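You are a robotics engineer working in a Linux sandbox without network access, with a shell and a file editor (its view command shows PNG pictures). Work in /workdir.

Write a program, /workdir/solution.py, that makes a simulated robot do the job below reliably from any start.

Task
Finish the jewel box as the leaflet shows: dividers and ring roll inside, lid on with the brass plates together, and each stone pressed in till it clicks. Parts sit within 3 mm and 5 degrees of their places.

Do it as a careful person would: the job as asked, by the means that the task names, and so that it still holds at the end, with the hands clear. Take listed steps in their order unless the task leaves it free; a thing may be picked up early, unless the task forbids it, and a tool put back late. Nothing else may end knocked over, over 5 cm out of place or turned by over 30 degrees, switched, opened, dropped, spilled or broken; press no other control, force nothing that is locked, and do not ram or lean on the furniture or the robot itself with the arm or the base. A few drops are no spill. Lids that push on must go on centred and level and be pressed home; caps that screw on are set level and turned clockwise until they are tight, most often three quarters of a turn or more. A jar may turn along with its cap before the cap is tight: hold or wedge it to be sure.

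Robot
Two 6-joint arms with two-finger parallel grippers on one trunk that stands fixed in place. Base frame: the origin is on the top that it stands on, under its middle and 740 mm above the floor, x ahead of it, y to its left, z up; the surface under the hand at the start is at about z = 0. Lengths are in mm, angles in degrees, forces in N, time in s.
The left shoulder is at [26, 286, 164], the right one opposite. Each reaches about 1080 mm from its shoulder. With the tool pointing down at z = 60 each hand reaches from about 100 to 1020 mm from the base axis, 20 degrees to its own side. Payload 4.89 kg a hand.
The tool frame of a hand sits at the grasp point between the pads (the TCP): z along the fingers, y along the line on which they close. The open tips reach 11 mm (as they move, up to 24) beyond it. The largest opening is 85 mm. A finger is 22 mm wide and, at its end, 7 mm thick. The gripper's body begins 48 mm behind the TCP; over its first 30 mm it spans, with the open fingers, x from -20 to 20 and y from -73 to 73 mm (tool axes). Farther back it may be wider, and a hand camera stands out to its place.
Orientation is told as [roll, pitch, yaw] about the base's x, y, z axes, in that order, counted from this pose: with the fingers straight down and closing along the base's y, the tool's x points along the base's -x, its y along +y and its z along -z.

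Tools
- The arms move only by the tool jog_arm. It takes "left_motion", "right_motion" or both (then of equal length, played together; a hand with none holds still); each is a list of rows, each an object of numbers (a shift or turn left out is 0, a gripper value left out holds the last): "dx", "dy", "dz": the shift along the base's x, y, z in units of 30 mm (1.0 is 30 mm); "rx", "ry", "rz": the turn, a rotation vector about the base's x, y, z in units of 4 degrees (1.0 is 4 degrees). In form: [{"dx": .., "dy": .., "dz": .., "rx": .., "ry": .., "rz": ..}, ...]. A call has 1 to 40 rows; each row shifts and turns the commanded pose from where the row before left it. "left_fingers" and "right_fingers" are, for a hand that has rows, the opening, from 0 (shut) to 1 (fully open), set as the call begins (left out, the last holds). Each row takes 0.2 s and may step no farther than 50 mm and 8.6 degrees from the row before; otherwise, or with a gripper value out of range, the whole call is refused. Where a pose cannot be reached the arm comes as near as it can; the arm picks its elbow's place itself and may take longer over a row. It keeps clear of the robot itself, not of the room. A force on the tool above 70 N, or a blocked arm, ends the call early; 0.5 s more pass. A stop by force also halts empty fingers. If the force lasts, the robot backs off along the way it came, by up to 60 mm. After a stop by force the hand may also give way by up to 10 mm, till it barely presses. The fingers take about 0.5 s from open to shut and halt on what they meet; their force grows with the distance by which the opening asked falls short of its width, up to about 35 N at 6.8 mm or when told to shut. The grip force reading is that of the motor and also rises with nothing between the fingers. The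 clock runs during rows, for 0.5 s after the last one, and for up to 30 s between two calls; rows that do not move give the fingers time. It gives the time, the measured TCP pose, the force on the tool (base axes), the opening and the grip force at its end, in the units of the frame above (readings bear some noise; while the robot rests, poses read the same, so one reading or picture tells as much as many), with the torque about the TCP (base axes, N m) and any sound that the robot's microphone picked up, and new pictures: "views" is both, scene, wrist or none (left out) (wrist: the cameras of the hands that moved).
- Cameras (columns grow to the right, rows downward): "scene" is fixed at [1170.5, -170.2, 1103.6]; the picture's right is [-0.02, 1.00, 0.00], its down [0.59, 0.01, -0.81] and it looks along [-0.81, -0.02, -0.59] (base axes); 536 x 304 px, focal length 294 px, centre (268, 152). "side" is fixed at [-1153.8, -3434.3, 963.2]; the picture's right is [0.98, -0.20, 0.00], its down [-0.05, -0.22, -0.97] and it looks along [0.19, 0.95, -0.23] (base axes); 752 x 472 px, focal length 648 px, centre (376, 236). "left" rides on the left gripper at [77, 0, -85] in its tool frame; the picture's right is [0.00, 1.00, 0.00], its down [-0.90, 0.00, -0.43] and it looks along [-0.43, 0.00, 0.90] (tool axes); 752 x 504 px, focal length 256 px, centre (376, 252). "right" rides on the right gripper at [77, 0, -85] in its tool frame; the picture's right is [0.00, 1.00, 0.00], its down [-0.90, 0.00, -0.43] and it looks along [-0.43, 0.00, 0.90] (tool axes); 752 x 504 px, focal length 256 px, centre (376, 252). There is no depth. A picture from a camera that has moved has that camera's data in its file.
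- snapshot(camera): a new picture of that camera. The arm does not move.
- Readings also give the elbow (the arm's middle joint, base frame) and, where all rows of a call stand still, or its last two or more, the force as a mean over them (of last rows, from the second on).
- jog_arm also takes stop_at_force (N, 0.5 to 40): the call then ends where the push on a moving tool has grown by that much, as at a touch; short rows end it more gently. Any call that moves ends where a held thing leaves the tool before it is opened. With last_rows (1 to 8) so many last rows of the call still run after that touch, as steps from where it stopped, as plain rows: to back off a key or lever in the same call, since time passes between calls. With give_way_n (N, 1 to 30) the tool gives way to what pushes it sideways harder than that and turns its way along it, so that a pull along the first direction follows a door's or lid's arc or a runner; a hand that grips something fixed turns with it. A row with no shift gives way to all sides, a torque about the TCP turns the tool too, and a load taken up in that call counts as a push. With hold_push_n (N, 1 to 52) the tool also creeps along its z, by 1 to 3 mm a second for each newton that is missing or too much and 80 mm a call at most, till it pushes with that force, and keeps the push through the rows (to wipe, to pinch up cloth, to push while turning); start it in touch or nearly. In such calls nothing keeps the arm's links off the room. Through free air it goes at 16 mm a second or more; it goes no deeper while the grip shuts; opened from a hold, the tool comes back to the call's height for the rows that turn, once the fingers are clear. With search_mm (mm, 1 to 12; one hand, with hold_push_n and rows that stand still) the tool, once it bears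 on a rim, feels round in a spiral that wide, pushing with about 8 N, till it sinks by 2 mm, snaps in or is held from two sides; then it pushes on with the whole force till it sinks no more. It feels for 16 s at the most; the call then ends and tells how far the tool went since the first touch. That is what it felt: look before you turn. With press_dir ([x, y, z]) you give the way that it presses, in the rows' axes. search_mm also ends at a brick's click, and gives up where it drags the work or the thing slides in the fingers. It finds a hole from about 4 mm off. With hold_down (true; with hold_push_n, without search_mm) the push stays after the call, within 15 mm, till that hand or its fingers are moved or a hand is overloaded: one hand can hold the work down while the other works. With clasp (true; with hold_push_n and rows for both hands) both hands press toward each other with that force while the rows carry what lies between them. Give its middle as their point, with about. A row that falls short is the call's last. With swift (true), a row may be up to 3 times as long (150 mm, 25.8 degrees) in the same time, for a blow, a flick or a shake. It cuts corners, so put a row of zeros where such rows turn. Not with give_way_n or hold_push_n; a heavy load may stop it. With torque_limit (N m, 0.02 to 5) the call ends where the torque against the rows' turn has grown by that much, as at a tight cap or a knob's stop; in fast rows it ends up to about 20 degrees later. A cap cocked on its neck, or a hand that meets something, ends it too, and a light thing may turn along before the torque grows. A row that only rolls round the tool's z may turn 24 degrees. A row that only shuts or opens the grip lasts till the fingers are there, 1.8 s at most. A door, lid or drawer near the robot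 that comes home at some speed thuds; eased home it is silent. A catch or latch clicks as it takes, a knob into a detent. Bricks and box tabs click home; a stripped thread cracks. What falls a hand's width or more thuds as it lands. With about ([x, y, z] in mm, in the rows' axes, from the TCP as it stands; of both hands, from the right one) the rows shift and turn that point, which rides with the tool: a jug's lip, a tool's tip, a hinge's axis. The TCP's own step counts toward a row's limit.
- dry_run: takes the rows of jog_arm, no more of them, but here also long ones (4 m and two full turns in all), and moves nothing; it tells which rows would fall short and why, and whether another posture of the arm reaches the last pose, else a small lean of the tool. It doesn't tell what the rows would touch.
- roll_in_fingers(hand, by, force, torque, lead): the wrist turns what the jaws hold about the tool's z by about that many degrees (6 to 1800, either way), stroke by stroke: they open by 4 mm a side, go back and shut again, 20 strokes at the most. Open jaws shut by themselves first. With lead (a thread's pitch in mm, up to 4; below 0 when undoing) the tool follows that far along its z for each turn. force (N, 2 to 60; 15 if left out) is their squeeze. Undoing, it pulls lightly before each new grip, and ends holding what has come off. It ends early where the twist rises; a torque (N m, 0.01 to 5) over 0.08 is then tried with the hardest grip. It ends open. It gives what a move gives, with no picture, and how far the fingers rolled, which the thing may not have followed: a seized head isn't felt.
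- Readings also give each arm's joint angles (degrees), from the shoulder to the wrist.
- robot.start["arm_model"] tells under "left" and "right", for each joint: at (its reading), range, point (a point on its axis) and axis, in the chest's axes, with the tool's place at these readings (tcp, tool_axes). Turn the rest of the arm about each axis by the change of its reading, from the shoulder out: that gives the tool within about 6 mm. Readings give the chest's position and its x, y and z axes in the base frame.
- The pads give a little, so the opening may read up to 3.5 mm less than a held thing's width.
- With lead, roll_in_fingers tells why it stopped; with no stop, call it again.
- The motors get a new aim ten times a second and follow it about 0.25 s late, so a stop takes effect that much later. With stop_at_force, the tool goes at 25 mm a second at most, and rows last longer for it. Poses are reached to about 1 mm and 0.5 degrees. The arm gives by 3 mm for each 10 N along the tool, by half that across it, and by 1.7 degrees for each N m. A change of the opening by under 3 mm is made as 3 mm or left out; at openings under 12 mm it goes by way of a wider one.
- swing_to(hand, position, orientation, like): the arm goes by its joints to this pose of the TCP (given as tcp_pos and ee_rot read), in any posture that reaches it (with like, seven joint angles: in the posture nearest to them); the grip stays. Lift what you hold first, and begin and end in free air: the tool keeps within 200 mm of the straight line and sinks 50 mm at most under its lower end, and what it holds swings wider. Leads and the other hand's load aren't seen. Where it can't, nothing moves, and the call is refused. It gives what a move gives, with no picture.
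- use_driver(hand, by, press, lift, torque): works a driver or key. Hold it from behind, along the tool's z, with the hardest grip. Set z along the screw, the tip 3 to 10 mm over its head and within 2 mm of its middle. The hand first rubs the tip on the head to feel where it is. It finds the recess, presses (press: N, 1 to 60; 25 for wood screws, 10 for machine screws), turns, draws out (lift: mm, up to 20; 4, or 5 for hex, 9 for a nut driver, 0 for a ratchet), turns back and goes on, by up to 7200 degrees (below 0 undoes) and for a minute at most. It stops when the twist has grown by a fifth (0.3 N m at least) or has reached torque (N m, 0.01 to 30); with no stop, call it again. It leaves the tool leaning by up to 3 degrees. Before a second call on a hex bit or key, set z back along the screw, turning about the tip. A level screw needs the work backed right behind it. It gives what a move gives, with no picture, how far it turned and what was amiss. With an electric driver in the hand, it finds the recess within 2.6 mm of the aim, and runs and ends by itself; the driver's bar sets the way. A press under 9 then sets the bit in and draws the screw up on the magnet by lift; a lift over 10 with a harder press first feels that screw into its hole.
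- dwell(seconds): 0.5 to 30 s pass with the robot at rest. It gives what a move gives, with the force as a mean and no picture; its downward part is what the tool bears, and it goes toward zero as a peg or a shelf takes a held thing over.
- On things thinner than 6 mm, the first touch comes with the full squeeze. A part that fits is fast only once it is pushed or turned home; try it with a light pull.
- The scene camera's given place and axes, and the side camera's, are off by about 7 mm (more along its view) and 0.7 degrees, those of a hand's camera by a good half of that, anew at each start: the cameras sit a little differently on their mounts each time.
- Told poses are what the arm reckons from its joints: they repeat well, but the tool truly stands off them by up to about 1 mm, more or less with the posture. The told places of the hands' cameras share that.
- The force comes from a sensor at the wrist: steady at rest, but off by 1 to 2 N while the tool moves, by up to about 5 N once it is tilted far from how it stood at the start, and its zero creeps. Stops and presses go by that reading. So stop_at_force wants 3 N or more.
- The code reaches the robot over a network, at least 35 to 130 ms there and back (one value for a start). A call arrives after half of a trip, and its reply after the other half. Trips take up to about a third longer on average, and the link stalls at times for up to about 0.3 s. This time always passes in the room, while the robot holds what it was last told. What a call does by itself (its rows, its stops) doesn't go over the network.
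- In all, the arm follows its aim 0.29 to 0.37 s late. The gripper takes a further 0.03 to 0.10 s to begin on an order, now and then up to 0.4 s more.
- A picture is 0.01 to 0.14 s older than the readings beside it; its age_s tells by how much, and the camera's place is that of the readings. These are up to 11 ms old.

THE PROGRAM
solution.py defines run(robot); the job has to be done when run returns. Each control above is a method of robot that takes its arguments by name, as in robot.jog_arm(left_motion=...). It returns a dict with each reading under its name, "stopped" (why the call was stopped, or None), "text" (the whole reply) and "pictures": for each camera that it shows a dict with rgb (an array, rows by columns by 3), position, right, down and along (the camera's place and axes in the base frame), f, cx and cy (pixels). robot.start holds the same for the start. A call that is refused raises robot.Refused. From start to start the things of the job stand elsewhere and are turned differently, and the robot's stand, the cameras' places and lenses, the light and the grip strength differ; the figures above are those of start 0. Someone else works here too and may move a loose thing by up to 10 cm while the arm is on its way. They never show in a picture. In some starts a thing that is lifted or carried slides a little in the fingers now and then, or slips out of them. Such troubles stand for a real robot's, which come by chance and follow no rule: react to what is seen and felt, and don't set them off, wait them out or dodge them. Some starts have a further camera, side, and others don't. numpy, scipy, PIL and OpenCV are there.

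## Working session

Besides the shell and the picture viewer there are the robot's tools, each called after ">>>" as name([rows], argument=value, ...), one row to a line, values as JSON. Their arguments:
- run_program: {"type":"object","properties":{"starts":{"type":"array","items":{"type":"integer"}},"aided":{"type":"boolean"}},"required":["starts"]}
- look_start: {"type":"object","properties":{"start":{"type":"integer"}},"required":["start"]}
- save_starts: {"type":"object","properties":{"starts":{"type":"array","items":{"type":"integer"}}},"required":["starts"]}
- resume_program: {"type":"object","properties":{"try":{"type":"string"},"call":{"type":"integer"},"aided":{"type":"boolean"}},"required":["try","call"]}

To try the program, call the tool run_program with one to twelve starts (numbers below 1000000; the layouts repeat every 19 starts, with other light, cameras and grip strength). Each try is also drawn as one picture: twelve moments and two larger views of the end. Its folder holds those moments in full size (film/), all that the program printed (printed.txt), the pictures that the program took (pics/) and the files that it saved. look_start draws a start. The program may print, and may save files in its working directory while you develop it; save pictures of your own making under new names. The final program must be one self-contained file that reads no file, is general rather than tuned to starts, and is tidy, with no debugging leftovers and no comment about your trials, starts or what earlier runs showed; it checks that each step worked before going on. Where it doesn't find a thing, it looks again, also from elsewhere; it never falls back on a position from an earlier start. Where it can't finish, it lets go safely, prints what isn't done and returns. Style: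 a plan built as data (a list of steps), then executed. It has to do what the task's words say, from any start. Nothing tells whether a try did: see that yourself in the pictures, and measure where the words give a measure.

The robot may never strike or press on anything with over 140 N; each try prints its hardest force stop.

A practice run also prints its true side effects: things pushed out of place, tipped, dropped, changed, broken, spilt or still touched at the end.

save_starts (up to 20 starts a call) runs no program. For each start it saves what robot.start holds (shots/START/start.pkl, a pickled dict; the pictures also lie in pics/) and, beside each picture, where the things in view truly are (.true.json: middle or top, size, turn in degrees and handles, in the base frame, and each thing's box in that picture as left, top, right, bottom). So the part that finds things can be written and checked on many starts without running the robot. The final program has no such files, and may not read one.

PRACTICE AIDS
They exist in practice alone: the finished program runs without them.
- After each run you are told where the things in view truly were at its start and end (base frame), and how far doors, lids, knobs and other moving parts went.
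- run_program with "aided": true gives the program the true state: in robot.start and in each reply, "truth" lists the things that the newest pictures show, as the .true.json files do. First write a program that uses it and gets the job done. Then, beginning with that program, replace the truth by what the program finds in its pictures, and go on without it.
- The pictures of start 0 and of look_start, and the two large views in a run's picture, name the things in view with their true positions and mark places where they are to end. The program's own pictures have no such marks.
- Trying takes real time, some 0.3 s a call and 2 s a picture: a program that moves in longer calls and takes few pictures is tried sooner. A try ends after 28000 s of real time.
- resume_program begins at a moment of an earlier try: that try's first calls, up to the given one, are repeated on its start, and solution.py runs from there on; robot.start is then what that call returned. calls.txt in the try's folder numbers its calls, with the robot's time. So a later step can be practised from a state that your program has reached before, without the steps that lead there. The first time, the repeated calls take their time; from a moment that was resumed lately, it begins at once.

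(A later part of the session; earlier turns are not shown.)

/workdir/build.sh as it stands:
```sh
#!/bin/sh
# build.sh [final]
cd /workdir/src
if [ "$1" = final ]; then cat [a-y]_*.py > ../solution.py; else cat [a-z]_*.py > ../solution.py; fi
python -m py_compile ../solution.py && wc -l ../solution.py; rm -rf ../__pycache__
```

>>> run_program(starts=[316,318,325,326,327,328], aided=true)

```text
start 316: the program ran to its end; ended at 704 s after 530 calls; force stops 0; side effects: none; picture: runs/039_start316/film.png
truly, at the start (base frame, mm): jewel box middle [193.0, 265.0, 21.0], turned 158.0 degrees; short divider middle [395.0, 210.0, 17.0], turned -93.0 degrees; long divider middle [447.0, 208.0, 17.0], turned -93.0 degrees; ring roll middle [173.0, 92.0, 12.0], turned 121.0 degrees; jewel box lid middle [430.0, -320.0, 23.0], turned 109.0 degrees; oval stone middle [417.0, -51.0, 8.0], turned -32.0 degrees; oval stone middle [318.0, 54.0, 8.0], turned -133.0 degrees; round stone middle [215.0, -241.0, 14.0], turned -63.0 degrees; round stone middle [230.0, -21.0, 8.0], turned 46.0 degrees; square stone middle [344.0, 105.0, 7.0], turned 58.0 degrees; square stone middle [274.0, -9.0, 7.0], turned -142.0 degrees; leaflet middle [617.0, 30.0, 133.0], turned -90.0 degrees; divider rack middle [421.0, 209.0, 6.0], turned -93.0 degrees
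truly, at the end (base frame, mm): jewel box middle [219.0, 196.0, 21.0], turned 157.0 degrees; short divider middle [240.0, 188.0, 21.0], turned -113.0 degrees; long divider middle [219.0, 197.0, 21.0], turned 157.0 degrees; ring roll middle [185.0, 184.0, 20.0], turned 156.0 degrees; jewel box lid middle [219.0, 196.0, 58.0], turned 157.0 degrees; oval stone middle [270.0, 175.0, 60.0], turned -22.0 degrees; oval stone middle [168.0, 218.0, 60.0], turned 158.0 degrees; round stone middle [232.0, 156.0, 60.0], turned -33.0 degrees; round stone middle [182.0, 177.0, 60.0], turned 65.0 degrees; square stone middle [256.0, 216.0, 59.0], turned 67.0 degrees; square stone middle [207.0, 236.0, 59.0], turned -113.0 degrees
short divider: dropped on purpose
long divider: dropped on purpose
ring roll: dropped on purpose
lid: dropped on purpose
oval: dropped on purpose
round: dropped on purpose
square: dropped on purpose
The box is finished.

start 318: the program ran to its end; ended at 737 s after 546 calls; force stops 0; side effects: none; picture: runs/039_start318/film.png
truly, at the start (base frame, mm): jewel box middle [355.0, 75.0, 21.0], turned 76.0 degrees; short divider middle [365.0, 235.0, 17.0], turned -54.0 degrees; long divider middle [407.0, 265.0, 17.0], turned -54.0 degrees; ring roll middle [514.0, 279.0, 12.0], turned 14.0 degrees; jewel box lid middle [431.0, -140.0, 23.0], turned -91.0 degrees; oval stone middle [173.0, -351.0, 8.0], turned 163.0 degrees; oval stone middle [314.0, -82.0, 12.0], turned -46.0 degrees; round stone middle [182.0, -6.0, 8.0], turned -179.0 degrees; square stone middle [243.0, -14.0, 7.0], turned 9.0 degrees; leaflet middle [610.0, 20.0, 133.0], turned -90.0 degrees; scrap tray middle [415.0, -590.0, 11.0], turned -90.0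 degrees; divider rack middle [386.0, 250.0, 6.0], turned -54.0 degrees; stone board middle [266.0, -178.0, 3.0], turned -90.0 degrees
truly, at the end (base frame, mm): jewel box middle [357.0, 75.0, 21.0], turned 75.0 degrees; short divider middle [351.0, 53.0, 21.0], turned -15.0 degrees; long divider middle [357.0, 74.0, 21.0], turned 75.0 degrees; ring roll middle [340.0, 107.0, 20.0], turned -105.0 degrees; jewel box lid middle [358.0, 75.0, 58.0], turned 75.0 degrees; oval stone middle [344.0, 22.0, 60.0], turned -105.0 degrees; oval stone middle [372.0, 128.0, 60.0], turned 74.0 degrees; round stone middle [334.0, 109.0, 60.0], turned -167.0 degrees; round stone middle [320.0, 57.0, 60.0], turned 87.0 degrees; square stone middle [396.0, 93.0, 59.0], turned -105.0 degrees; square stone middle [382.0, 41.0, 59.0], turned 75.0 degrees
short divider: dropped on purpose
long divider: dropped on purpose
ring roll: dropped on purpose
lid: dropped on purpose
oval: dropped on purpose
oval: the fingers missed the oval stone
round: dropped on purpose
square: dropped on purpose
The box is finished.

start 325: the program ran to its end; ended at 986 s after 625 calls; force stops 0; side effects: none; picture: runs/039_start325/film.png
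truly, at the start (base frame, mm): jewel box middle [241.0, 176.0, 21.0], turned -49.0 degrees; short divider middle [416.0, 146.0, 17.0], turned -77.0 degrees; long divider middle [466.0, 158.0, 17.0], turned -77.0 degrees; ring roll middle [270.0, -42.0, 12.0], turned 106.0 degrees; jewel box lid middle [418.0, -220.0, 23.0], turned -86.0 degrees; oval stone middle [437.0, 16.0, 8.0], turned 32.0 degrees; oval stone middle [336.0, -411.0, 8.0], turned -53.0 degrees; round stone middle [449.0, -73.0, 8.0], turned -5.0 degrees; round stone middle [351.0, -13.0, 8.0], turned -171.0 degrees; square stone middle [310.0, -351.0, 7.0], turned -156.0 degrees; leaflet middle [613.0, -40.0, 133.0], turned -89.0 degrees; divider rack middle [441.0, 152.0, 6.0], turned -77.0 degrees; scrap tray middle [415.0, -640.0, 11.0], turned -90.0 degrees; stone board middle [218.0, -220.0, 3.0], turned -93.0 degrees; cracked bead middle [285.0, -680.0, 15.0], turned -90.0 degrees
truly, at the end (base frame, mm): jewel box middle [241.0, 177.0, 21.0], turned -48.0 degrees; short divider middle [227.0, 193.0, 21.0], turned -138.0 degrees; long divider middle [242.0, 177.0, 21.0], turned -49.0 degrees; ring roll middle [277.0, 174.0, 20.0], turned 131.0 degrees; jewel box lid middle [242.0, 178.0, 58.0], turned -48.0 degrees; oval stone middle [278.0, 137.0, 60.0], turned 132.0 degrees; round stone middle [248.0, 219.0, 60.0], turned 29.0 degrees; round stone middle [283.0, 179.0, 60.0], turned -157.0 degrees; square stone middle [200.0, 177.0, 59.0], turned -48.0 degrees; candle cup middle [355.0, -840.0, 189.0], turned -90.0 degrees; drip pan middle [355.0, -840.0, 170.0], turned -90.0 degrees; scrap tray middle [415.0, -640.0, 11.0], turned -90.0 degrees; purple cone bead middle [355.0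, -840.0, 153.0], turned -90.0 degrees; leaflet middle [617.0, -840.0, 133.0], turned -90.0 degrees; cracked bead middle [285.0, -680.0, 15.0], turned -90.0 degrees; candlestick foot middle [355.0, -840.0, 88.0], turned -90.0 degrees
short divider: the short divider slipped out of the fingers
long divider: dropped on purpose
long divider: the long divider slipped out of the fingers
ring roll: dropped on purpose
lid: dropped on purpose
oval: dropped on purpose
round: dropped on purpose
square: dropped on purpose
The box is finished.

start 326: the program ran to its end; ended at 848 s after 551 calls; force stops 0; side effects: none; picture: runs/039_start326/film.png
truly, at the start (base frame, mm): jewel box middle [195.0, 176.0, 21.0], turned 93.0 degrees; short divider middle [324.0, 39.0, 17.0], turned -104.0 degrees; long divider middle [374.0, 26.0, 17.0], turned -104.0 degrees; ring roll middle [206.0, -17.0, 12.0], turned 32.0 degrees; jewel box lid middle [420.0, -261.0, 23.0], turned 95.0 degrees; oval stone middle [339.0, -80.0, 8.0], turned 14.0 degrees; oval stone middle [123.0, -88.0, 8.0], turned 39.0 degrees; round stone middle [151.0, -222.0, 8.0], turned -10.0 degrees; round stone middle [279.0, -436.0, 8.0], turned 120.0 degrees; square stone middle [449.0, -55.0, 7.0], turned 152.0 degrees; square stone middle [357.0, -144.0, 7.0], turned -53.0 degrees; leaflet middle [605.0, -32.0, 133.0], turned -87.0 degrees; divider rack middle [349.0, 32.0, 6.0], turned -104.0 degrees; stone board middle [273.0, -290.0, 3.0], turned -90.0 degrees; scrap tray middle [415.0, -690.0, 11.0], turned -90.0 degrees
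truly, at the end (base frame, mm): jewel box middle [196.0, 176.0, 21.0], turned 93.0 degrees; short divider middle [197.0, 154.0, 21.0], turned 3.0 degrees; long divider middle [196.0, 176.0, 21.0], turned 93.0 degrees; jewel box lid middle [197.0, 176.0, 58.0], turned 93.0 degrees; oval stone middle [193.0, 231.0, 60.0], turned 93.0 degrees; oval stone middle [200.0, 121.0, 60.0], turned 92.0 degrees; round stone middle [163.0, 201.0, 60.0], turned 47.0 degrees; round stone middle [166.0, 147.0, 60.0], turned 169.0 degrees; square stone middle [227.0, 205.0, 59.0], turned -177.0 degrees; square stone middle [230.0, 151.0, 59.0], turned 3.0 degrees
short divider: dropped on purpose
short divider: the short divider has slid in the fingers
long divider: dropped on purpose
ring roll: dropped on purpose
lid: dropped on purpose
oval: dropped on purpose
round: dropped on purpose
square: dropped on purpose
The box is finished.

start 327: the program ran to its end; ended at 938 s after 666 calls; force stops 0; side effects: none; picture: runs/039_start327/film.png
truly, at the start (base frame, mm): jewel box middle [335.0, 82.0, 21.0], turned -95.0 degrees; short divider middle [370.0, 347.0, 17.0], turned -59.0 degrees; long divider middle [414.0, 374.0, 17.0], turned -59.0 degrees; ring roll middle [171.0, 283.0, 12.0], turned -41.0 degrees; jewel box lid middle [564.0, -168.0, 23.0], turned 75.0 degrees; oval stone middle [428.0, -46.0, 8.0], turned 14.0 degrees; oval stone middle [213.0, 16.0, 8.0], turned -89.0 degrees; round stone middle [341.0, 237.0, 8.0], turned 32.0 degrees; square stone middle [447.0, 74.0, 7.0], turned 55.0 degrees; leaflet middle [596.0, 193.0, 133.0], turned -89.0 degrees; divider rack middle [392.0, 361.0, 6.0], turned -59.0 degrees; stone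 board middle [273.0, -140.0, 3.0], turned -90.0 degrees
truly, at the end (base frame, mm): jewel box middle [334.0, 81.0, 21.0], turned -94.0 degrees; short divider middle [336.0, 103.0, 21.0], turned -5.0 degrees; long divider middle [334.0, 81.0, 21.0], turned -95.0 degrees; ring roll middle [357.0, 53.0, 20.0], turned 86.0 degrees; jewel box lid middle [334.0, 80.0, 58.0], turned -94.0 degrees; oval stone middle [338.0, 135.0, 60.0], turned 85.0 degrees; oval stone middle [330.0, 26.0, 60.0], turned -95.0 degrees; round stone middle [368.0, 105.0, 60.0], turned 60.0 degrees; round stone middle [364.0, 51.0, 60.0], turned 139.0 degrees; square stone middle [304.0, 110.0, 59.0], turned 86.0 degrees; square stone middle [300.0, 56.0, 59.0], turned -4.0 degrees; divider rack middle [391.0, 360.0, 6.0], turned -59.0 degrees
short divider: dropped on purpose
long divider: dropped on purpose
ring roll: the ring roll has moved
ring roll: dropped on purpose
lid: dropped on purpose
lid: the lid has slid in the fingers
oval: dropped on purpose
round: dropped on purpose
round: the fingers missed the round stone
square: dropped on purpose
The box is finished.

start 328: the program ran to its end; ended at 746 s after 550 calls; force stops 0; side effects: none; picture: runs/039_start328/film.png
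truly, at the start (base frame, mm): jewel box middle [166.0, 167.0, 21.0], turned -3.0 degrees; short divider middle [320.0, 352.0, 17.0], turned -122.0 degrees; long divider middle [364.0, 324.0, 17.0], turned -122.0 degrees; ring roll middle [456.0, 109.0, 12.0], turned -118.0 degrees; jewel box lid middle [512.0, -250.0, 23.0], turned 75.0 degrees; oval stone middle [396.0, -19.0, 8.0], turned 124.0 degrees; round stone middle [275.0, 9.0, 8.0], turned -137.0 degrees; square stone middle [456.0, 5.0, 7.0], turned 143.0 degrees; square stone middle [350.0, 142.0, 7.0], turned -31.0 degrees; leaflet middle [617.0, 80.0, 133.0], turned -90.0 degrees; divider rack middle [342.0, 338.0, 6.0], turned -122.0 degrees; stone board middle [273.0, -140.0, 3.0], turned -90.0 degrees
truly, at the end (base frame, mm): jewel box middle [167.0, 167.0, 21.0], turned -3.0 degrees; ring roll middle [195.0, 191.0, 20.0], turned 177.0 degrees; jewel box lid middle [168.0, 167.0, 58.0], turned -3.0 degrees; oval stone middle [113.0, 169.0, 60.0], turned 177.0 degrees; oval stone middle [223.0, 164.0, 60.0], turned 0.0 degrees; round stone middle [142.0, 200.0, 60.0], turned -55.0 degrees; round stone middle [196.0, 197.0, 60.0], turned -117.0 degrees; square stone middle [139.0, 136.0, 59.0], turned 87.0 degrees; square stone middle [193.0, 133.0, 59.0], turned -3.0 degrees; divider rack middle [340.0, 340.0, 6.0], turned -122.0 degrees
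short divider: dropped on purpose
long divider: dropped on purpose
ring roll: dropped on purpose
lid: dropped on purpose
oval: dropped on purpose
oval: the fingers missed the oval stone
round: dropped on purpose
square: dropped on purpose
The box is finished.
```

```bash
cd /workdir/tmp; python chk.py 039; for s in 316 318 325 326 327 328; do echo == $s; grep -n "has_slid lid" -A12 ../runs/039_start$s/log.txt | grep -E "jog|sits|perform" | sed -e "s/   jog {'stop_at_force': /feel/" -e "s/   jog {'hold_push_n.*-1\]}/WIGGLE/" | cut -c1-130 | head -12; done
```

```text
start316 short:1.0,0 long:1.0,0 ring:0.7,1 lid:0.0,0 oval:0.6,0/0.8,0 round:0.6,0/0.4,0 square:0.4,0
start318 short:0.8,0 long:1.0,0 ring:0.3,0 lid:1.0,0 oval:0.3,0/0.8,1 round:1.0,0/0.9,0 square:0.2,0
start325 short:0.8,0 long:1.0,1 ring:0.3,1 lid:1.0,0 oval:0.9,0/1.4,1 round:0.6,0/0.7,0 square:0.6,0
start326 short:0.2,0 long:0.0,0 ring:1.2,0 lid:1.0,0 oval:0.1,0/1.1,1 round:0.5,0/0.7,0 square:0.6,0
start327 short:0.5,1 long:0.0,1 ring:0.2,0 lid:1.0,0 oval:0.9,1/1.6,1 round:1.1,0/1.3,0 square:0.4,0
start328 short:0.2,0 long:0.0,0 ring:0.5,0 lid:1.0,0 oval:1.3,0/1.1,3 round:0.5,0/0.6,0 square:0.8,0
== 316
143-[222 p42 t295] feel5} [219.2, 197.3, 86.6] F [-0.1, -0.3, -1.7] w 20.8 stopped in row 20 (left hand): TOUCH  
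144-[223 p42 t297] feel18} [219.3, 197.3, 86.3] F [0.5, -0.4, -1.7] w 20.8 stopped in row 7 (left hand): TOUCH  
146-[231 p44 t306] sits lid True [0. 0.]
147-[231 p44 t306] perform lid True ==========
152-[246 p47 t324] feel8} [317.3, 54.4, 29.6] F [0.1, -0.5, 0.3] w 40.0   
== 318
138-[219 p42 t313] feel5} [353.8, 74.6, 86.4] F [-0.1, -0.4, -1.7] w 20.4 stopped in row 23 (left hand): TOUCH  
139-[220 p42 t315] feel18} [353.9, 74.7, 86.0] F [-0.1, 0.0, -1.7] w 20.4 stopped in row 7 (left hand): TOUCH  
141-[228 p44 t324] sits lid True [0. 0.]
142-[228 p44 t324] perform lid True ==========
147-[239 p47 t337] feel8} [318.6, -85.2, 30.5] F [-0.1, 0.4, 0.6] w 49.9   
== 325
212-[322 p60 t502] feel5} [240.9, 176.3, 86.2] F [-0.6, 0.4, -2.0] w 20.0 stopped in row 21 (left hand): TOUCH  
213-[323 p60 t504] feel18} [240.9, 176.3, 86.1] F [-0.8, 0.7, -1.9] w 20.0 stopped in row 6 (left hand): TOUCH  
215-[331 p62 t513] sits lid True [0. 0.]
216-[331 p62 t513] perform lid True ==========
== 326
149-[291 p57 t459] feel5} [195.1, 176.5, 86.8] F [-0.5, 0.0, -1.3] w 20.7 stopped in row 21 (left hand): TOUCH  
150-[292 p57 t461] feel18} [195.1, 176.5, 86.5] F [-0.3, 0.3, -1.2] w 20.7 stopped in row 7 (left hand): TOUCH  
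152-[300 p59 t471] sits lid True [0. 0.]
153-[300 p59 t471] perform lid True ==========
159-[328 p66 t523] feel8} [124.7, -89.2, 28.1] F [0.1, -1.0, 0.8] w 39.9   
== 327
192-[285 p53 t427] feel4} [489.6, -178.5, 51.5] F [-0.4, -1.0, -1.6] w 20.0 stopped in row 18 (left hand): TOUCH  
198-[302 p56 t447] feel8} [488.8, -177.7, 50.6] F [0.0, -0.8, -0.1] w 38.3   
201-[318 p57 t472] feel5} [334.1, 82.0, 86.8] F [0.5, -0.6, -2.4] w 20.0 stopped in row 20 (left hand): TOUCH  
202-[319 p57 t474] feel18} [334.2, 82.0, 86.7] F [0.3, -0.8, -1.7] w 20.0 stopped in row 7 (left hand): TOUCH  
204-[327 p59 t482] sits lid True [0. 0.]
205-[327 p59 t482] perform lid True ==========
210-[338 p62 t492] feel8} [213.6, 15.0, 29.3] F [0.0, -0.5, -0.4] w 39.7   
== 328
153-[275 p49 t403] feel5} [166.7, 168.2, 86.0] F [-0.9, 0.0, -1.1] w 20.7 stopped in row 20 (left hand): TOUCH  
154-[276 p49 t405] feel18} [166.6, 168.1, 85.7] F [-1.3, -0.8, -1.5] w 20.7 stopped in row 7 (left hand): TOUCH  
156-[284 p51 t414] sits lid True [0. 0.]
157-[284 p51 t414] perform lid True ==========
162-[297 p54 t428] feel8} [210.1, 26.9, 30.3] F [-1.5, 0.1, 1.2] w 40.0   
```

```bash
cd /workdir; sed -i "s/^_SLIP={.*}; _fo/_SLIP={}; _fo/" src/z_debug.py; grep -n "^_SLIP" src/z_debug.py; ./build.sh final; cat src/a_geometry.py; sed -n 60,200p src/b_things.py; cat src/c_views.py
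```

```text
74:_SLIP={}; _fo=Arm.follow
2069 ../solution.py
"""Finishes the jewel box: dividers, ring roll, lid and six stones, in the leaflet's order.

Every thing has a small solid model that is found and fitted in the hand cameras' pictures.
PLAN lists where each part belongs.  For each step the robot looks, picks a grip that suits
both ends of the way, carries the part, seats it by touch and looks again to see that it sits.
Lengths are in mm and angles in degrees; a pose is a 4 x 4 matrix in the base frame.
"""
from collections import namedtuple
from functools import cached_property, lru_cache
from itertools import cycle, product
from operator import itemgetter

import cv2
import numpy as np
from numpy.linalg import inv, norm
from scipy.spatial import ConvexHull
from scipy.spatial.transform import Rotation


# ---------------------------------------------------------------- poses

def shift(x=0.0, y=0.0, z=0.0):
    pose = np.eye(4)
    pose[:3, 3] = x, y, z
    return pose


def turn(x=0.0, y=0.0, z=0.0):
    """The pose that turns by this rotation vector."""
    pose = np.eye(4)
    pose[:3, :3] = cv2.Rodrigues(np.radians([x, y, z]))[0]
    return pose


def turn_of(pose):
    """The rotation vector of a pose."""
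    return Rotation.from_matrix(pose[:3, :3]).as_rotvec(degrees=True)


def placed(pose, position):
    """The same orientation at another position."""
    pose = pose.copy()
    pose[:3, 3] = position
    return pose


def apply(pose, points):
    """Points carried by one pose, or by each of a stack of poses."""
    if pose.ndim == 3:
        return points @ pose[:, :3, :3].transpose(0, 2, 1) + pose[:, None, :3, 3]
    return points @ pose[:3, :3].T + pose[:3, 3]


def nudged(pose, change, pivot):
    """The pose shifted by change[:3] and turned by change[3:] about a point of its own."""
    at = apply(pose, np.asarray(pivot, float))
    return shift(*(at + change[:3])) @ turn(*change[3:]) @ shift(*-at) @ pose


def alike(pose, other, distance, angle):
    return norm((pose - other)[:3, 3]) < distance and norm(turn_of(pose @ inv(other))) < angle


def unit(vectors):
    return vectors / np.maximum(norm(vectors, axis=-1, keepdims=True), 1e-9)


def tilt_of(pose):
    return np.degrees(np.arccos(np.clip(pose[2, 2], -1, 1)))


def yaw_of(pose):
    return np.degrees(np.arctan2(pose[1, 0], pose[0, 0]))


def wrapped(angle):
    return (angle + 180) % 360 - 180


# ---------------------------------------------------------------- solids

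class Solid:
    """A convex piece of one stuff."""

    def __init__(self, points, stuff):
        self.hull = ConvexHull(np.asarray(points, float))
        self.stuff = STUFFS.index(stuff)
        self.points = self.hull.points[self.hull.vertices]
        self.planes = np.unique(self.hull.equations.round(5), axis=0)
        self.centre = (self.points.min(0) + self.points.max(0)) / 2
        self.radius = norm(self.points - self.centre, axis=1).max()

    def edges(self, spacing):
        """Short pieces of all edges: rows of (middle, extent, normal, other normal)."""
        hull, rows = self.hull, []
        for face, neighbours in enumerate(hull.neighbors):
            for corner, other in enumerate(neighbours):
                one, two = hull.equations[face, :3], hull.equations[other, :3]
                if other > face and one @ two < 0.9999:
                    a, b = hull.points[np.delete(hull.simplices[face], corner)]
                    count = max(1, round(norm(b - a) / spacing))
                    rows += [(a + (b - a) * (k + 0.5) / count, (b - a) / count, one, two)
                             for k in range(count)]
        return np.array(rows)

    def skin(self, spacing):
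        """Points spread evenly over the surface, and their normals."""
        a, b, c = self.hull.points[self.hull.simplices].transpose(1, 0, 2)
        areas = np.cumsum(norm(np.cross(b - a, c - a), axis=1) / 2)
        marks = np.arange(0.5, areas[-1] / spacing ** 2)
        face = np.searchsorted(areas, marks * spacing ** 2)
        u, v = (marks[:, None] * [0.7548776662, 0.5698402910] % 1).T[..., None]
        u, v = np.where(u + v > 1, (1 - u, 1 - v), (u, v))
        return a[face] + u * (b - a)[face] + v * (c - a)[face], self.hull.equations[face, :3]

    def holds(self, points, margin):
        return (points @ self.planes[:, :3].T + self.planes[:, 3]).max(1) < margin


DIRECTIONS = unit(np.array([way for way in product(range(-2, 3), repeat=3) if max(map(abs, way)) == 2]))
UPRIGHT, UPSIDE_DOWN, ON_FACE, ON_BACK = (0, 0), (180, 0), (90, 0), (-90, 0)
ON_END, ON_OTHER_END = (0, 90), (0, -90)


class Shape:
    """A union of solids.

    It looks the same after any turn about z in `spins`; `rests` are the ways it can lie,
    those first from which it is soonest set upright.
    """

    def __init__(self, solids, spins=(0,), rests=(UPRIGHT,)):
        self.solids, self.spins, self.rests = solids, spins, rests
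        self.stuffs = sorted({solid.stuff for solid in solids})
        self.points = np.vstack([solid.points for solid in solids])
        self.low, self.high = self.points.min(0), self.points.max(0)
        self.centre, self.size = (self.low + self.high) / 2, self.high - self.low
        self.radius = norm(self.points - self.centre, axis=1).max()

    @cached_property
    def edges(self):
        return np.vstack([solid.edges(np.clip(self.radius / 15, 1.5, 4)) for solid in self.solids])

    @cached_property
    def spacing(self):
        return np.sqrt(ConvexHull(self.points).area / 600)

    @cached_property
    def skin(self):
        """Points, normals and stuffs of the outer surface."""
        pieces = []
        for solid in self.solids:
            points, normals = solid.skin(self.spacing)
            outer = np.ones(len(points), bool)
            for other in self.solids:
                outer &= ~other.holds(points + 0.1 * normals, 0)
            pieces.append((points[outer], normals[outer], np.full(outer.sum(), solid.stuff)))
        return [np.concatenate(column) for column in zip(*pieces)]

    @cached_property
    def unhidden(self):
        """For each of the DIRECTIONS, which points of the skin the shape itself leaves in sight."""
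        points, normals, _ = self.skin
        rows = []
        for eye in self.centre + 400 * DIRECTIONS:
            depth = cast([(self, np.eye(4))], eye, unit(points - eye))[0]
            rows.append((depth > norm(points - eye, axis=1) - 2) | (((eye - points) * normals).sum(1) < 0))
        return np.array(rows)


def cast(bodies, eye, rays):
    """Depth, stuff, normal and body number of what unit rays from the eye meet first."""
    depth, normal = np.full(len(rays), np.inf), np.zeros((len(rays), 3))
    stuff, number = np.zeros(len(rays), int), np.full(len(rays), -1)

    def toward(ball, start, directions):
        way = ball.centre - start
        gap = way @ way - ball.radius ** 2
        return directions @ way > (np.sqrt(gap) if gap > 0 else -np.inf)

    for index, (shape, pose) in enumerate(bodies):
        start, local = apply(inv(pose), eye), rays @ pose[:3, :3]
        near = np.flatnonzero(toward(shape, start, local))
        for solid in shape.solids if len(near) else ():
            some = near[toward(solid, start, local[near])]
            slope = local[some] @ solid.planes[:, :3].T + 1e-12
            reach = -(solid.planes[:, :3] @ start + solid.planes[:, 3]) / slope
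            entering = np.where(slope < 0, reach, -np.inf)
            enter, leave = entering.max(1), np.where(slope > 0, reach, np.inf).min(1)
            hit = (enter > 0) & (enter < leave) & (enter < depth[some])
            some = some[hit]
            depth[some], stuff[some], number[some] = enter[hit], solid.stuff, index
            normal[some] = solid.planes[entering[hit].argmax(1), :3] @ pose[:3, :3].T
    return depth, stuff, normal, number


def span(extent):
    return (-extent, extent) if np.isscalar(extent) else extent


def block(x, y, z, stuff):
    """Each extent is a (from, to) pair or a half width."""
    return Solid(list(product(span(x), span(y), span(z))), stuff)


def ellipse(x, y, corners=24):
    angles = np.linspace(0, 2 * np.pi, corners, endpoint=False)
    return np.c_[x * np.cos(angles), y * np.sin(angles)]


def octagon(half, cut):
    corner = np.array([(half, half - cut), (half - cut, half)])
    return np.vstack([corner * signs for signs in product((1, -1), repeat=2)])


def tower(outline, levels, stuff, at=(0, 0)):
    """An outline stacked up; each level is (scale, height)."""
    return Solid([(*(at + scale * corner), z) for scale, z in levels for corner in outline], stuff)
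def dome(band, height):
    """The levels of a stone with a straight band under a rounded top."""
    angles = np.radians([0, 18, 36, 54, 72, 88])
    return [(0.95, 0), (1, 1), *zip(np.cos(angles), band + (height - band) * np.sin(angles))]


def stone_shape(outline, levels, stuff, spin):
    return Shape([tower(outline, levels, stuff)], range(0, 360, spin), [UPRIGHT, ON_END, UPSIDE_DOWN])


SHAPES = {
    "box": box_shape(),
    "lid": lid_shape(CUPS),
    "leaflet": leaflet_shape(),
    "rack": rack_shape(),
    "board": Shape([block(90, 60, (0, 6), "board")], (0, 180)),
    "tray": Shape([block(55, 45, (0, 22), "red")], (0, 180)),
    "bead": Shape([tower(ellipse(18, 18), [(0.6, 0), (1, 15), (0.6, 30)], "blue")], range(0, 360, 15)),
    "long divider": divider_shape(71.5, CROSSING, (12.5, 25)),
    "short divider": divider_shape(46.5, 0, (0, 12.5)),
    "ring roll": roll_shape(),
    "oval": stone_shape(ellipse(10.8, 15.8, 32), dome(8.8, 16.8), "purple", 180),
    "round": stone_shape(ellipse(10.15, 10.15), dome(9.1, 16.4), "teal", 15),
    "square": stone_shape(octagon(9.5, 3.1), [(0.95, 0), (1, 1), (1, 9.5), (0.61, 14)], "orange", 90),
}
BARE_LID = lid_shape({})     # what is left of the lid without its cups, which are hollow
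BEYOND = Shape([block((0, 3000), 3000, (-1, 0.5), "paper")])     # blanks out the room behind the table


def tip_reach(opening):
    """How far the finger tips stand beyond the TCP."""
    return 11.5 + 57.15 * (np.sqrt(1 - ((opening / 2 - 5) / 57.15) ** 2) - 0.755)


@lru_cache(None)
def hand_shape(opening):
    """Fingers, links, body and camera in the tool frame."""
    y, tip = opening / 2, tip_reach(opening)
    solids = [Solid([(*corner, z) for corner in ellipse(38, 38, 12) for z in (-62, -190)], "black"),
              block(20, 40, (-80, -52), "black"), block((30, 100), 16, (-122, -92), "black"),
              block((-58, -20), 22, (-136, -94), "black")]
    for side in (1, -1):
        solids += [block(11, (side * y, side * (y + 7)), (tip - 38, tip), "black"),
                   Solid([(x, side * (y + out), tip - back) for x in (-11, 11) for out, back in
                          ((7, 5), (13, 18), (15, 38), (7, 38))], "black"),
                   Solid([(x * sign, side * across, z) for sign in (1, -1) for x, across, z in
                          ((12, y + 2, tip - 38), (12, y + 15, tip - 38), (19, y + 2, tip - 46),
                           (14, y + 30, tip - 50), (14, y / 2 + 52, -60), (19, 40, -75),
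                           (19, 10, -62))], "black")]
    return Shape(solids)


# ---------------------------------------------------------------- pictures

# Each stuff's colours lie along a line through (brightness, redness, blueness): logarithms,
# taken relative to the table top near by.
COLOURS = {
    "table": [(0.15, 0, 0), (-0.55, 0.02, -0.02)],
    "board": [(-0.45, -0.07, 0.18), (-0.8, -0.07, 0.18)],
    "paper": [(0.25, -0.03, 0.1), (-0.15, -0.04, 0.11)],
    "black": [(-1.0, -0.08, 0.17), (-1.5, -0.04, 0.1), (-2.6, 0, 0.03)],
    "wood": [(-0.5, 0.07, 0.09), (-0.9, 0.21, 0), (-1.3, 0.33, -0.12), (-2.2, 0.62, -0.08),
             (-2.3, 0.3, -0.05)],
    "velvet": [(-0.7, 0.32, 0.2), (-1.05, 0.63, 0.28), (-1.3, 0.8, 0.35), (-1.7, 0.65, 0.17)],
    "brass": [(0.4, 0, -0.15), (0.25, 0.03, -0.35), (-0.55, 0.18, -0.52), (-1.3, 0.26, -0.66)],
    "pine": [(-0.12, 0.12, -0.13), (-0.35, 0.16, -0.18), (-1.1, 0.27, -0.38)],
    "purple": [(-0.1, 0.08, 0.38), (-0.6, 0.3, 0.8), (-0.8, 0.45, 1.0), (-1.5, 0.35, 0.6)],
    "teal": [(-0.07, -0.4, 0.13), (-0.5, -1.1, 0.15), (-1.2, -0.85, 0.05)],
    "orange": [(0.2, 0.19, 0), (-0.1, 0.3, -0.2), (-0.35, 0.38, -0.4), (-0.6, 0.45, -0.8),
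               (-0.85, 0.5, -1.3), (-1.3, 0.52, -0.9)],
    "red": [(-0.25, 0.45, -0.04), (-0.75, 0.9, -0.02), (-1.3, 1.2, -0.1)],
    "blue": [(-0.5, -0.22, 0.4), (-0.9, -0.45, 0.6), (-1.4, -0.55, 0.7)],
    "joint cap": [(0.15, -0.42, 0.33), (-0.3, -0.34, 0.27), (-0.8, -0.28, 0.21)],
}
SHADE = -1.38      # the box's lining is mostly darker than this
GRID_LOW, GRID_STEP, GRID_SIZE = np.array([-3, -1.4, -1.5]), np.array([0.1, 0.02, 0.02]), (38, 140, 140)
MOUNT = shift(76.7, 0, -84.8) @ turn(y=-25.43) @ turn(z=90)    # the camera in the tool frame
WORKTOP = np.array([(-20, -620), (700, 530)])                  # where parts are looked for


@lru_cache(None)
def colour_table():
    """For every colour of a grid, how likely it is of each stuff (0 to 255)."""
    axes = [np.float32(low + step * index)
            for low, step, index in zip(GRID_LOW, GRID_STEP, np.indices(GRID_SIZE, sparse=True))]
    likely = np.zeros((*GRID_SIZE, len(STUFFS)), np.float32)
    for stuff, line in COLOURS.items():
        nearest = np.inf
        for a, b in zip(line, line[1:]):
            for colour in np.linspace(a, b, 7):
                spread = 0.032 + 0.09 * norm(colour[1:]) + 0.02 * max(0, -colour[0] - 0.8)
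                off = sum(((axis - float(middle)) / float(width)) ** 2
                          for axis, middle, width in zip(axes, colour, (0.2, spread, spread)))
                nearest = np.minimum(nearest, off)
        likely[..., STUFFS.index(stuff)] = (1 + nearest / 6) ** -5
    likely *= 255.9 / (likely.sum(-1, keepdims=True) + 0.002)
    return likely.astype(np.uint8).reshape(-1, len(STUFFS))


def tones(rgb):
    """Brightness, redness and blueness."""
    logs = np.log(rgb.astype(np.float32) + 6)
    return np.dstack([logs.mean(2), logs[..., 0] - logs[..., 1], logs[..., 2] - logs[..., 1]])


def on_worktop(points):
    return ((points[..., :2] > WORKTOP[0]) & (points[..., :2] < WORKTOP[1])).all(-1)


class View:
    """A picture of a hand camera.

    `lens` corrects the camera's told place by a shift and a turn.  It is shared by all views
    of that camera and gets better as they are fitted.
    """

    def __init__(self, picture, lens, opening):
        self.rgb, self.lens, self.focus = picture["rgb"], lens, float(picture["f"])
        self.size = np.array(self.rgb.shape[1::-1])
        self.middle = np.array([picture["cx"], picture["cy"]]) - 0.5
        self.told = shift(*picture["position"])
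        axes = np.array([picture["right"], picture["down"], picture["along"]]).T
        self.told[:3, :3] = Rotation.from_matrix(axes).as_matrix()
        self.tool = self.told @ inv(MOUNT)
        self.hand = (hand_shape(round(opening)), self.tool)
        self.layers = {}

    def camera(self, lens=None):
        lens = self.lens if lens is None else lens
        return self.told @ shift(*lens[:3]) @ turn(*lens[3:])

    @property
    def eye(self):
        return apply(self.told, self.lens[:3])

    def project(self, points, lens=None):
        pose = self.camera(lens)
        local = (points - pose[:3, 3]) @ pose[:3, :3]
        return local[..., :2] / np.maximum(local[..., 2:], 1e-3) * self.focus + self.middle

    def rays(self, pixels):
        local = np.c_[(pixels - self.middle) / self.focus, np.ones(len(pixels))]
        return unit(local) @ self.camera()[:3, :3].T

    def lattice(self, step):
        """The pixels of every step-th row and column."""
        columns, rows = (np.arange(0, size, step) for size in self.size)
        return np.dstack(np.meshgrid(columns, rows))

    def on_level(self, pixels, height):
        """Where these pixels' rays meet a level plane."""
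        rays = self.rays(pixels)
        return self.eye + rays * (height - self.eye[2]) / np.minimum(rays[:, 2:], -1e-3)

    def inside(self, pixels, margin=0):
        return ((pixels >= margin) & (pixels <= self.size - 1 - margin)).all(-1)

    @cached_property
    def smooth(self):
        return cv2.GaussianBlur(self.rgb.astype(np.float32), (0, 0), 0.7)

    def white(self):
        """The table's own colour across the picture, carried on under what covers it."""
        lattice = self.lattice(8)
        small = tones(cv2.resize(self.rgb, lattice.shape[1::-1], interpolation=cv2.INTER_AREA))
        ground = self.on_level(lattice.reshape(-1, 2) + 3.5, 0).reshape(*lattice.shape[:2], 3)
        top = on_worktop(ground) & (np.hypot(small[..., 1], small[..., 2] + 0.07) < 0.13)
        if top.sum() < 50:
            return np.float32([5.1, 0, -0.07])
        bright = small[top & (small[..., 0] > np.percentile(small[top, 0], 80) - 0.45)]
        warm = bright[bright[:, 2] < np.percentile(bright[:, 2], 20) + 0.05]
        white = np.broadcast_to(np.median(warm, 0), small.shape)
        for blur in (9, 6, 5):
            off = small - white
            table = on_worktop(ground) & (off[..., 0] > -0.35) & (norm(off[..., 1:], axis=2) < 0.06)
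            weight = table.astype(np.float32)
            white = ((cv2.GaussianBlur(small * weight[..., None], (0, 0), blur) + 0.02 * white) /
                     (cv2.GaussianBlur(weight, (0, 0), blur)[..., None] + 0.02))
        return cv2.resize(white, tuple(self.size))

    @cached_property
    def colours(self):
        """Brightness, redness and blueness relative to the table."""
        return tones(self.smooth) - self.white()

    @cached_property
    def shares(self):
        """For each pixel, how likely it shows each stuff (0 to 255).

        A stone's glints count as stone, and what is printed on paper as paper too.
        """
        cell = np.rint((self.colours - GRID_LOW) / GRID_STEP).astype(int)
        shares = colour_table()[np.ravel_multi_index(cell.transpose(2, 0, 1), GRID_SIZE, "clip")]
        for stuff in map(STUFFS.index, ("purple", "teal", "orange")):
            filled = np.zeros(shares.shape[:2], np.uint8)
            for outline in outlines(shares[..., stuff] > 153, 10):
                hull = cv2.convexHull(outline)
                if cv2.contourArea(outline) > 0.35 * cv2.contourArea(hull):     # not a mere fringe
                    cv2.fillConvexPoly(filled, hull, 1)
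            shares[cv2.erode(filled, np.ones((3, 3))) > 0] = 255 * np.eye(len(STUFFS))[stuff]
        paper = STUFFS.index("paper")
        sheets = cv2.morphologyEx(np.uint8(shares[..., paper] > 127), cv2.MORPH_OPEN, np.ones((3, 3)))
        shares[..., paper] = np.maximum(
            shares[..., paper], cv2.drawContours(0 * sheets, outlines(sheets, 2000), -1, 255, -1))
        return shares

    def vote(self, stuffs):
        """For each pixel, 1 if it surely shows one of these stuffs and -1 if it surely does not."""
        return self.shares[..., stuffs].sum(2, dtype=np.float32) / 127.5 - 1

    def drawn(self, bodies):
        """Depth and stuff of the hand and these bodies, drawn coarsely and a little too wide."""
        lattice = self.lattice(3)
        depth = np.full(lattice.shape[:2], 1e5, np.float32)
        stuff = np.zeros(lattice.shape[:2], np.uint8)
        for shape, pose in [self.hand, *bodies]:
            key = id(shape), pose.round(2).tobytes(), self.lens.round().tobytes()
            if key not in self.layers:
                own, stuffs, _, _ = cast([(shape, pose)], self.eye, self.rays(lattice.reshape(-1, 2) + 1))
                own = np.minimum(own, 1e5).astype(np.float32).reshape(depth.shape)
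                stuffs = stuffs.astype(np.uint8).reshape(depth.shape)
                wider = np.ones((3, 3))
                self.layers[key] = (cv2.erode(own, wider),
                                    np.where(own < 1e5, stuffs, cv2.dilate(stuffs, wider)))
            own, stuffs = self.layers[key]
            depth, stuff = np.minimum(depth, own), np.where(own < depth, stuffs, stuff)
        return [cv2.resize(image, tuple(self.size), interpolation=cv2.INTER_NEAREST)
                for image in (depth, stuff)]


def sample(image, pixels):
    """The image's values at a 2-D array of pixels."""
    return cv2.remap(image, pixels.astype(np.float32), None, cv2.INTER_LINEAR,
                     borderMode=cv2.BORDER_REPLICATE)


def outlines(mask, least):
    """The outlines of a mask's patches of at least so many pixels."""
    found = cv2.findContours(mask.astype(np.uint8), cv2.RETR_EXTERNAL, cv2.CHAIN_APPROX_SIMPLE)[0]
    return [outline for outline in found if cv2.contourArea(outline) >= least]
```

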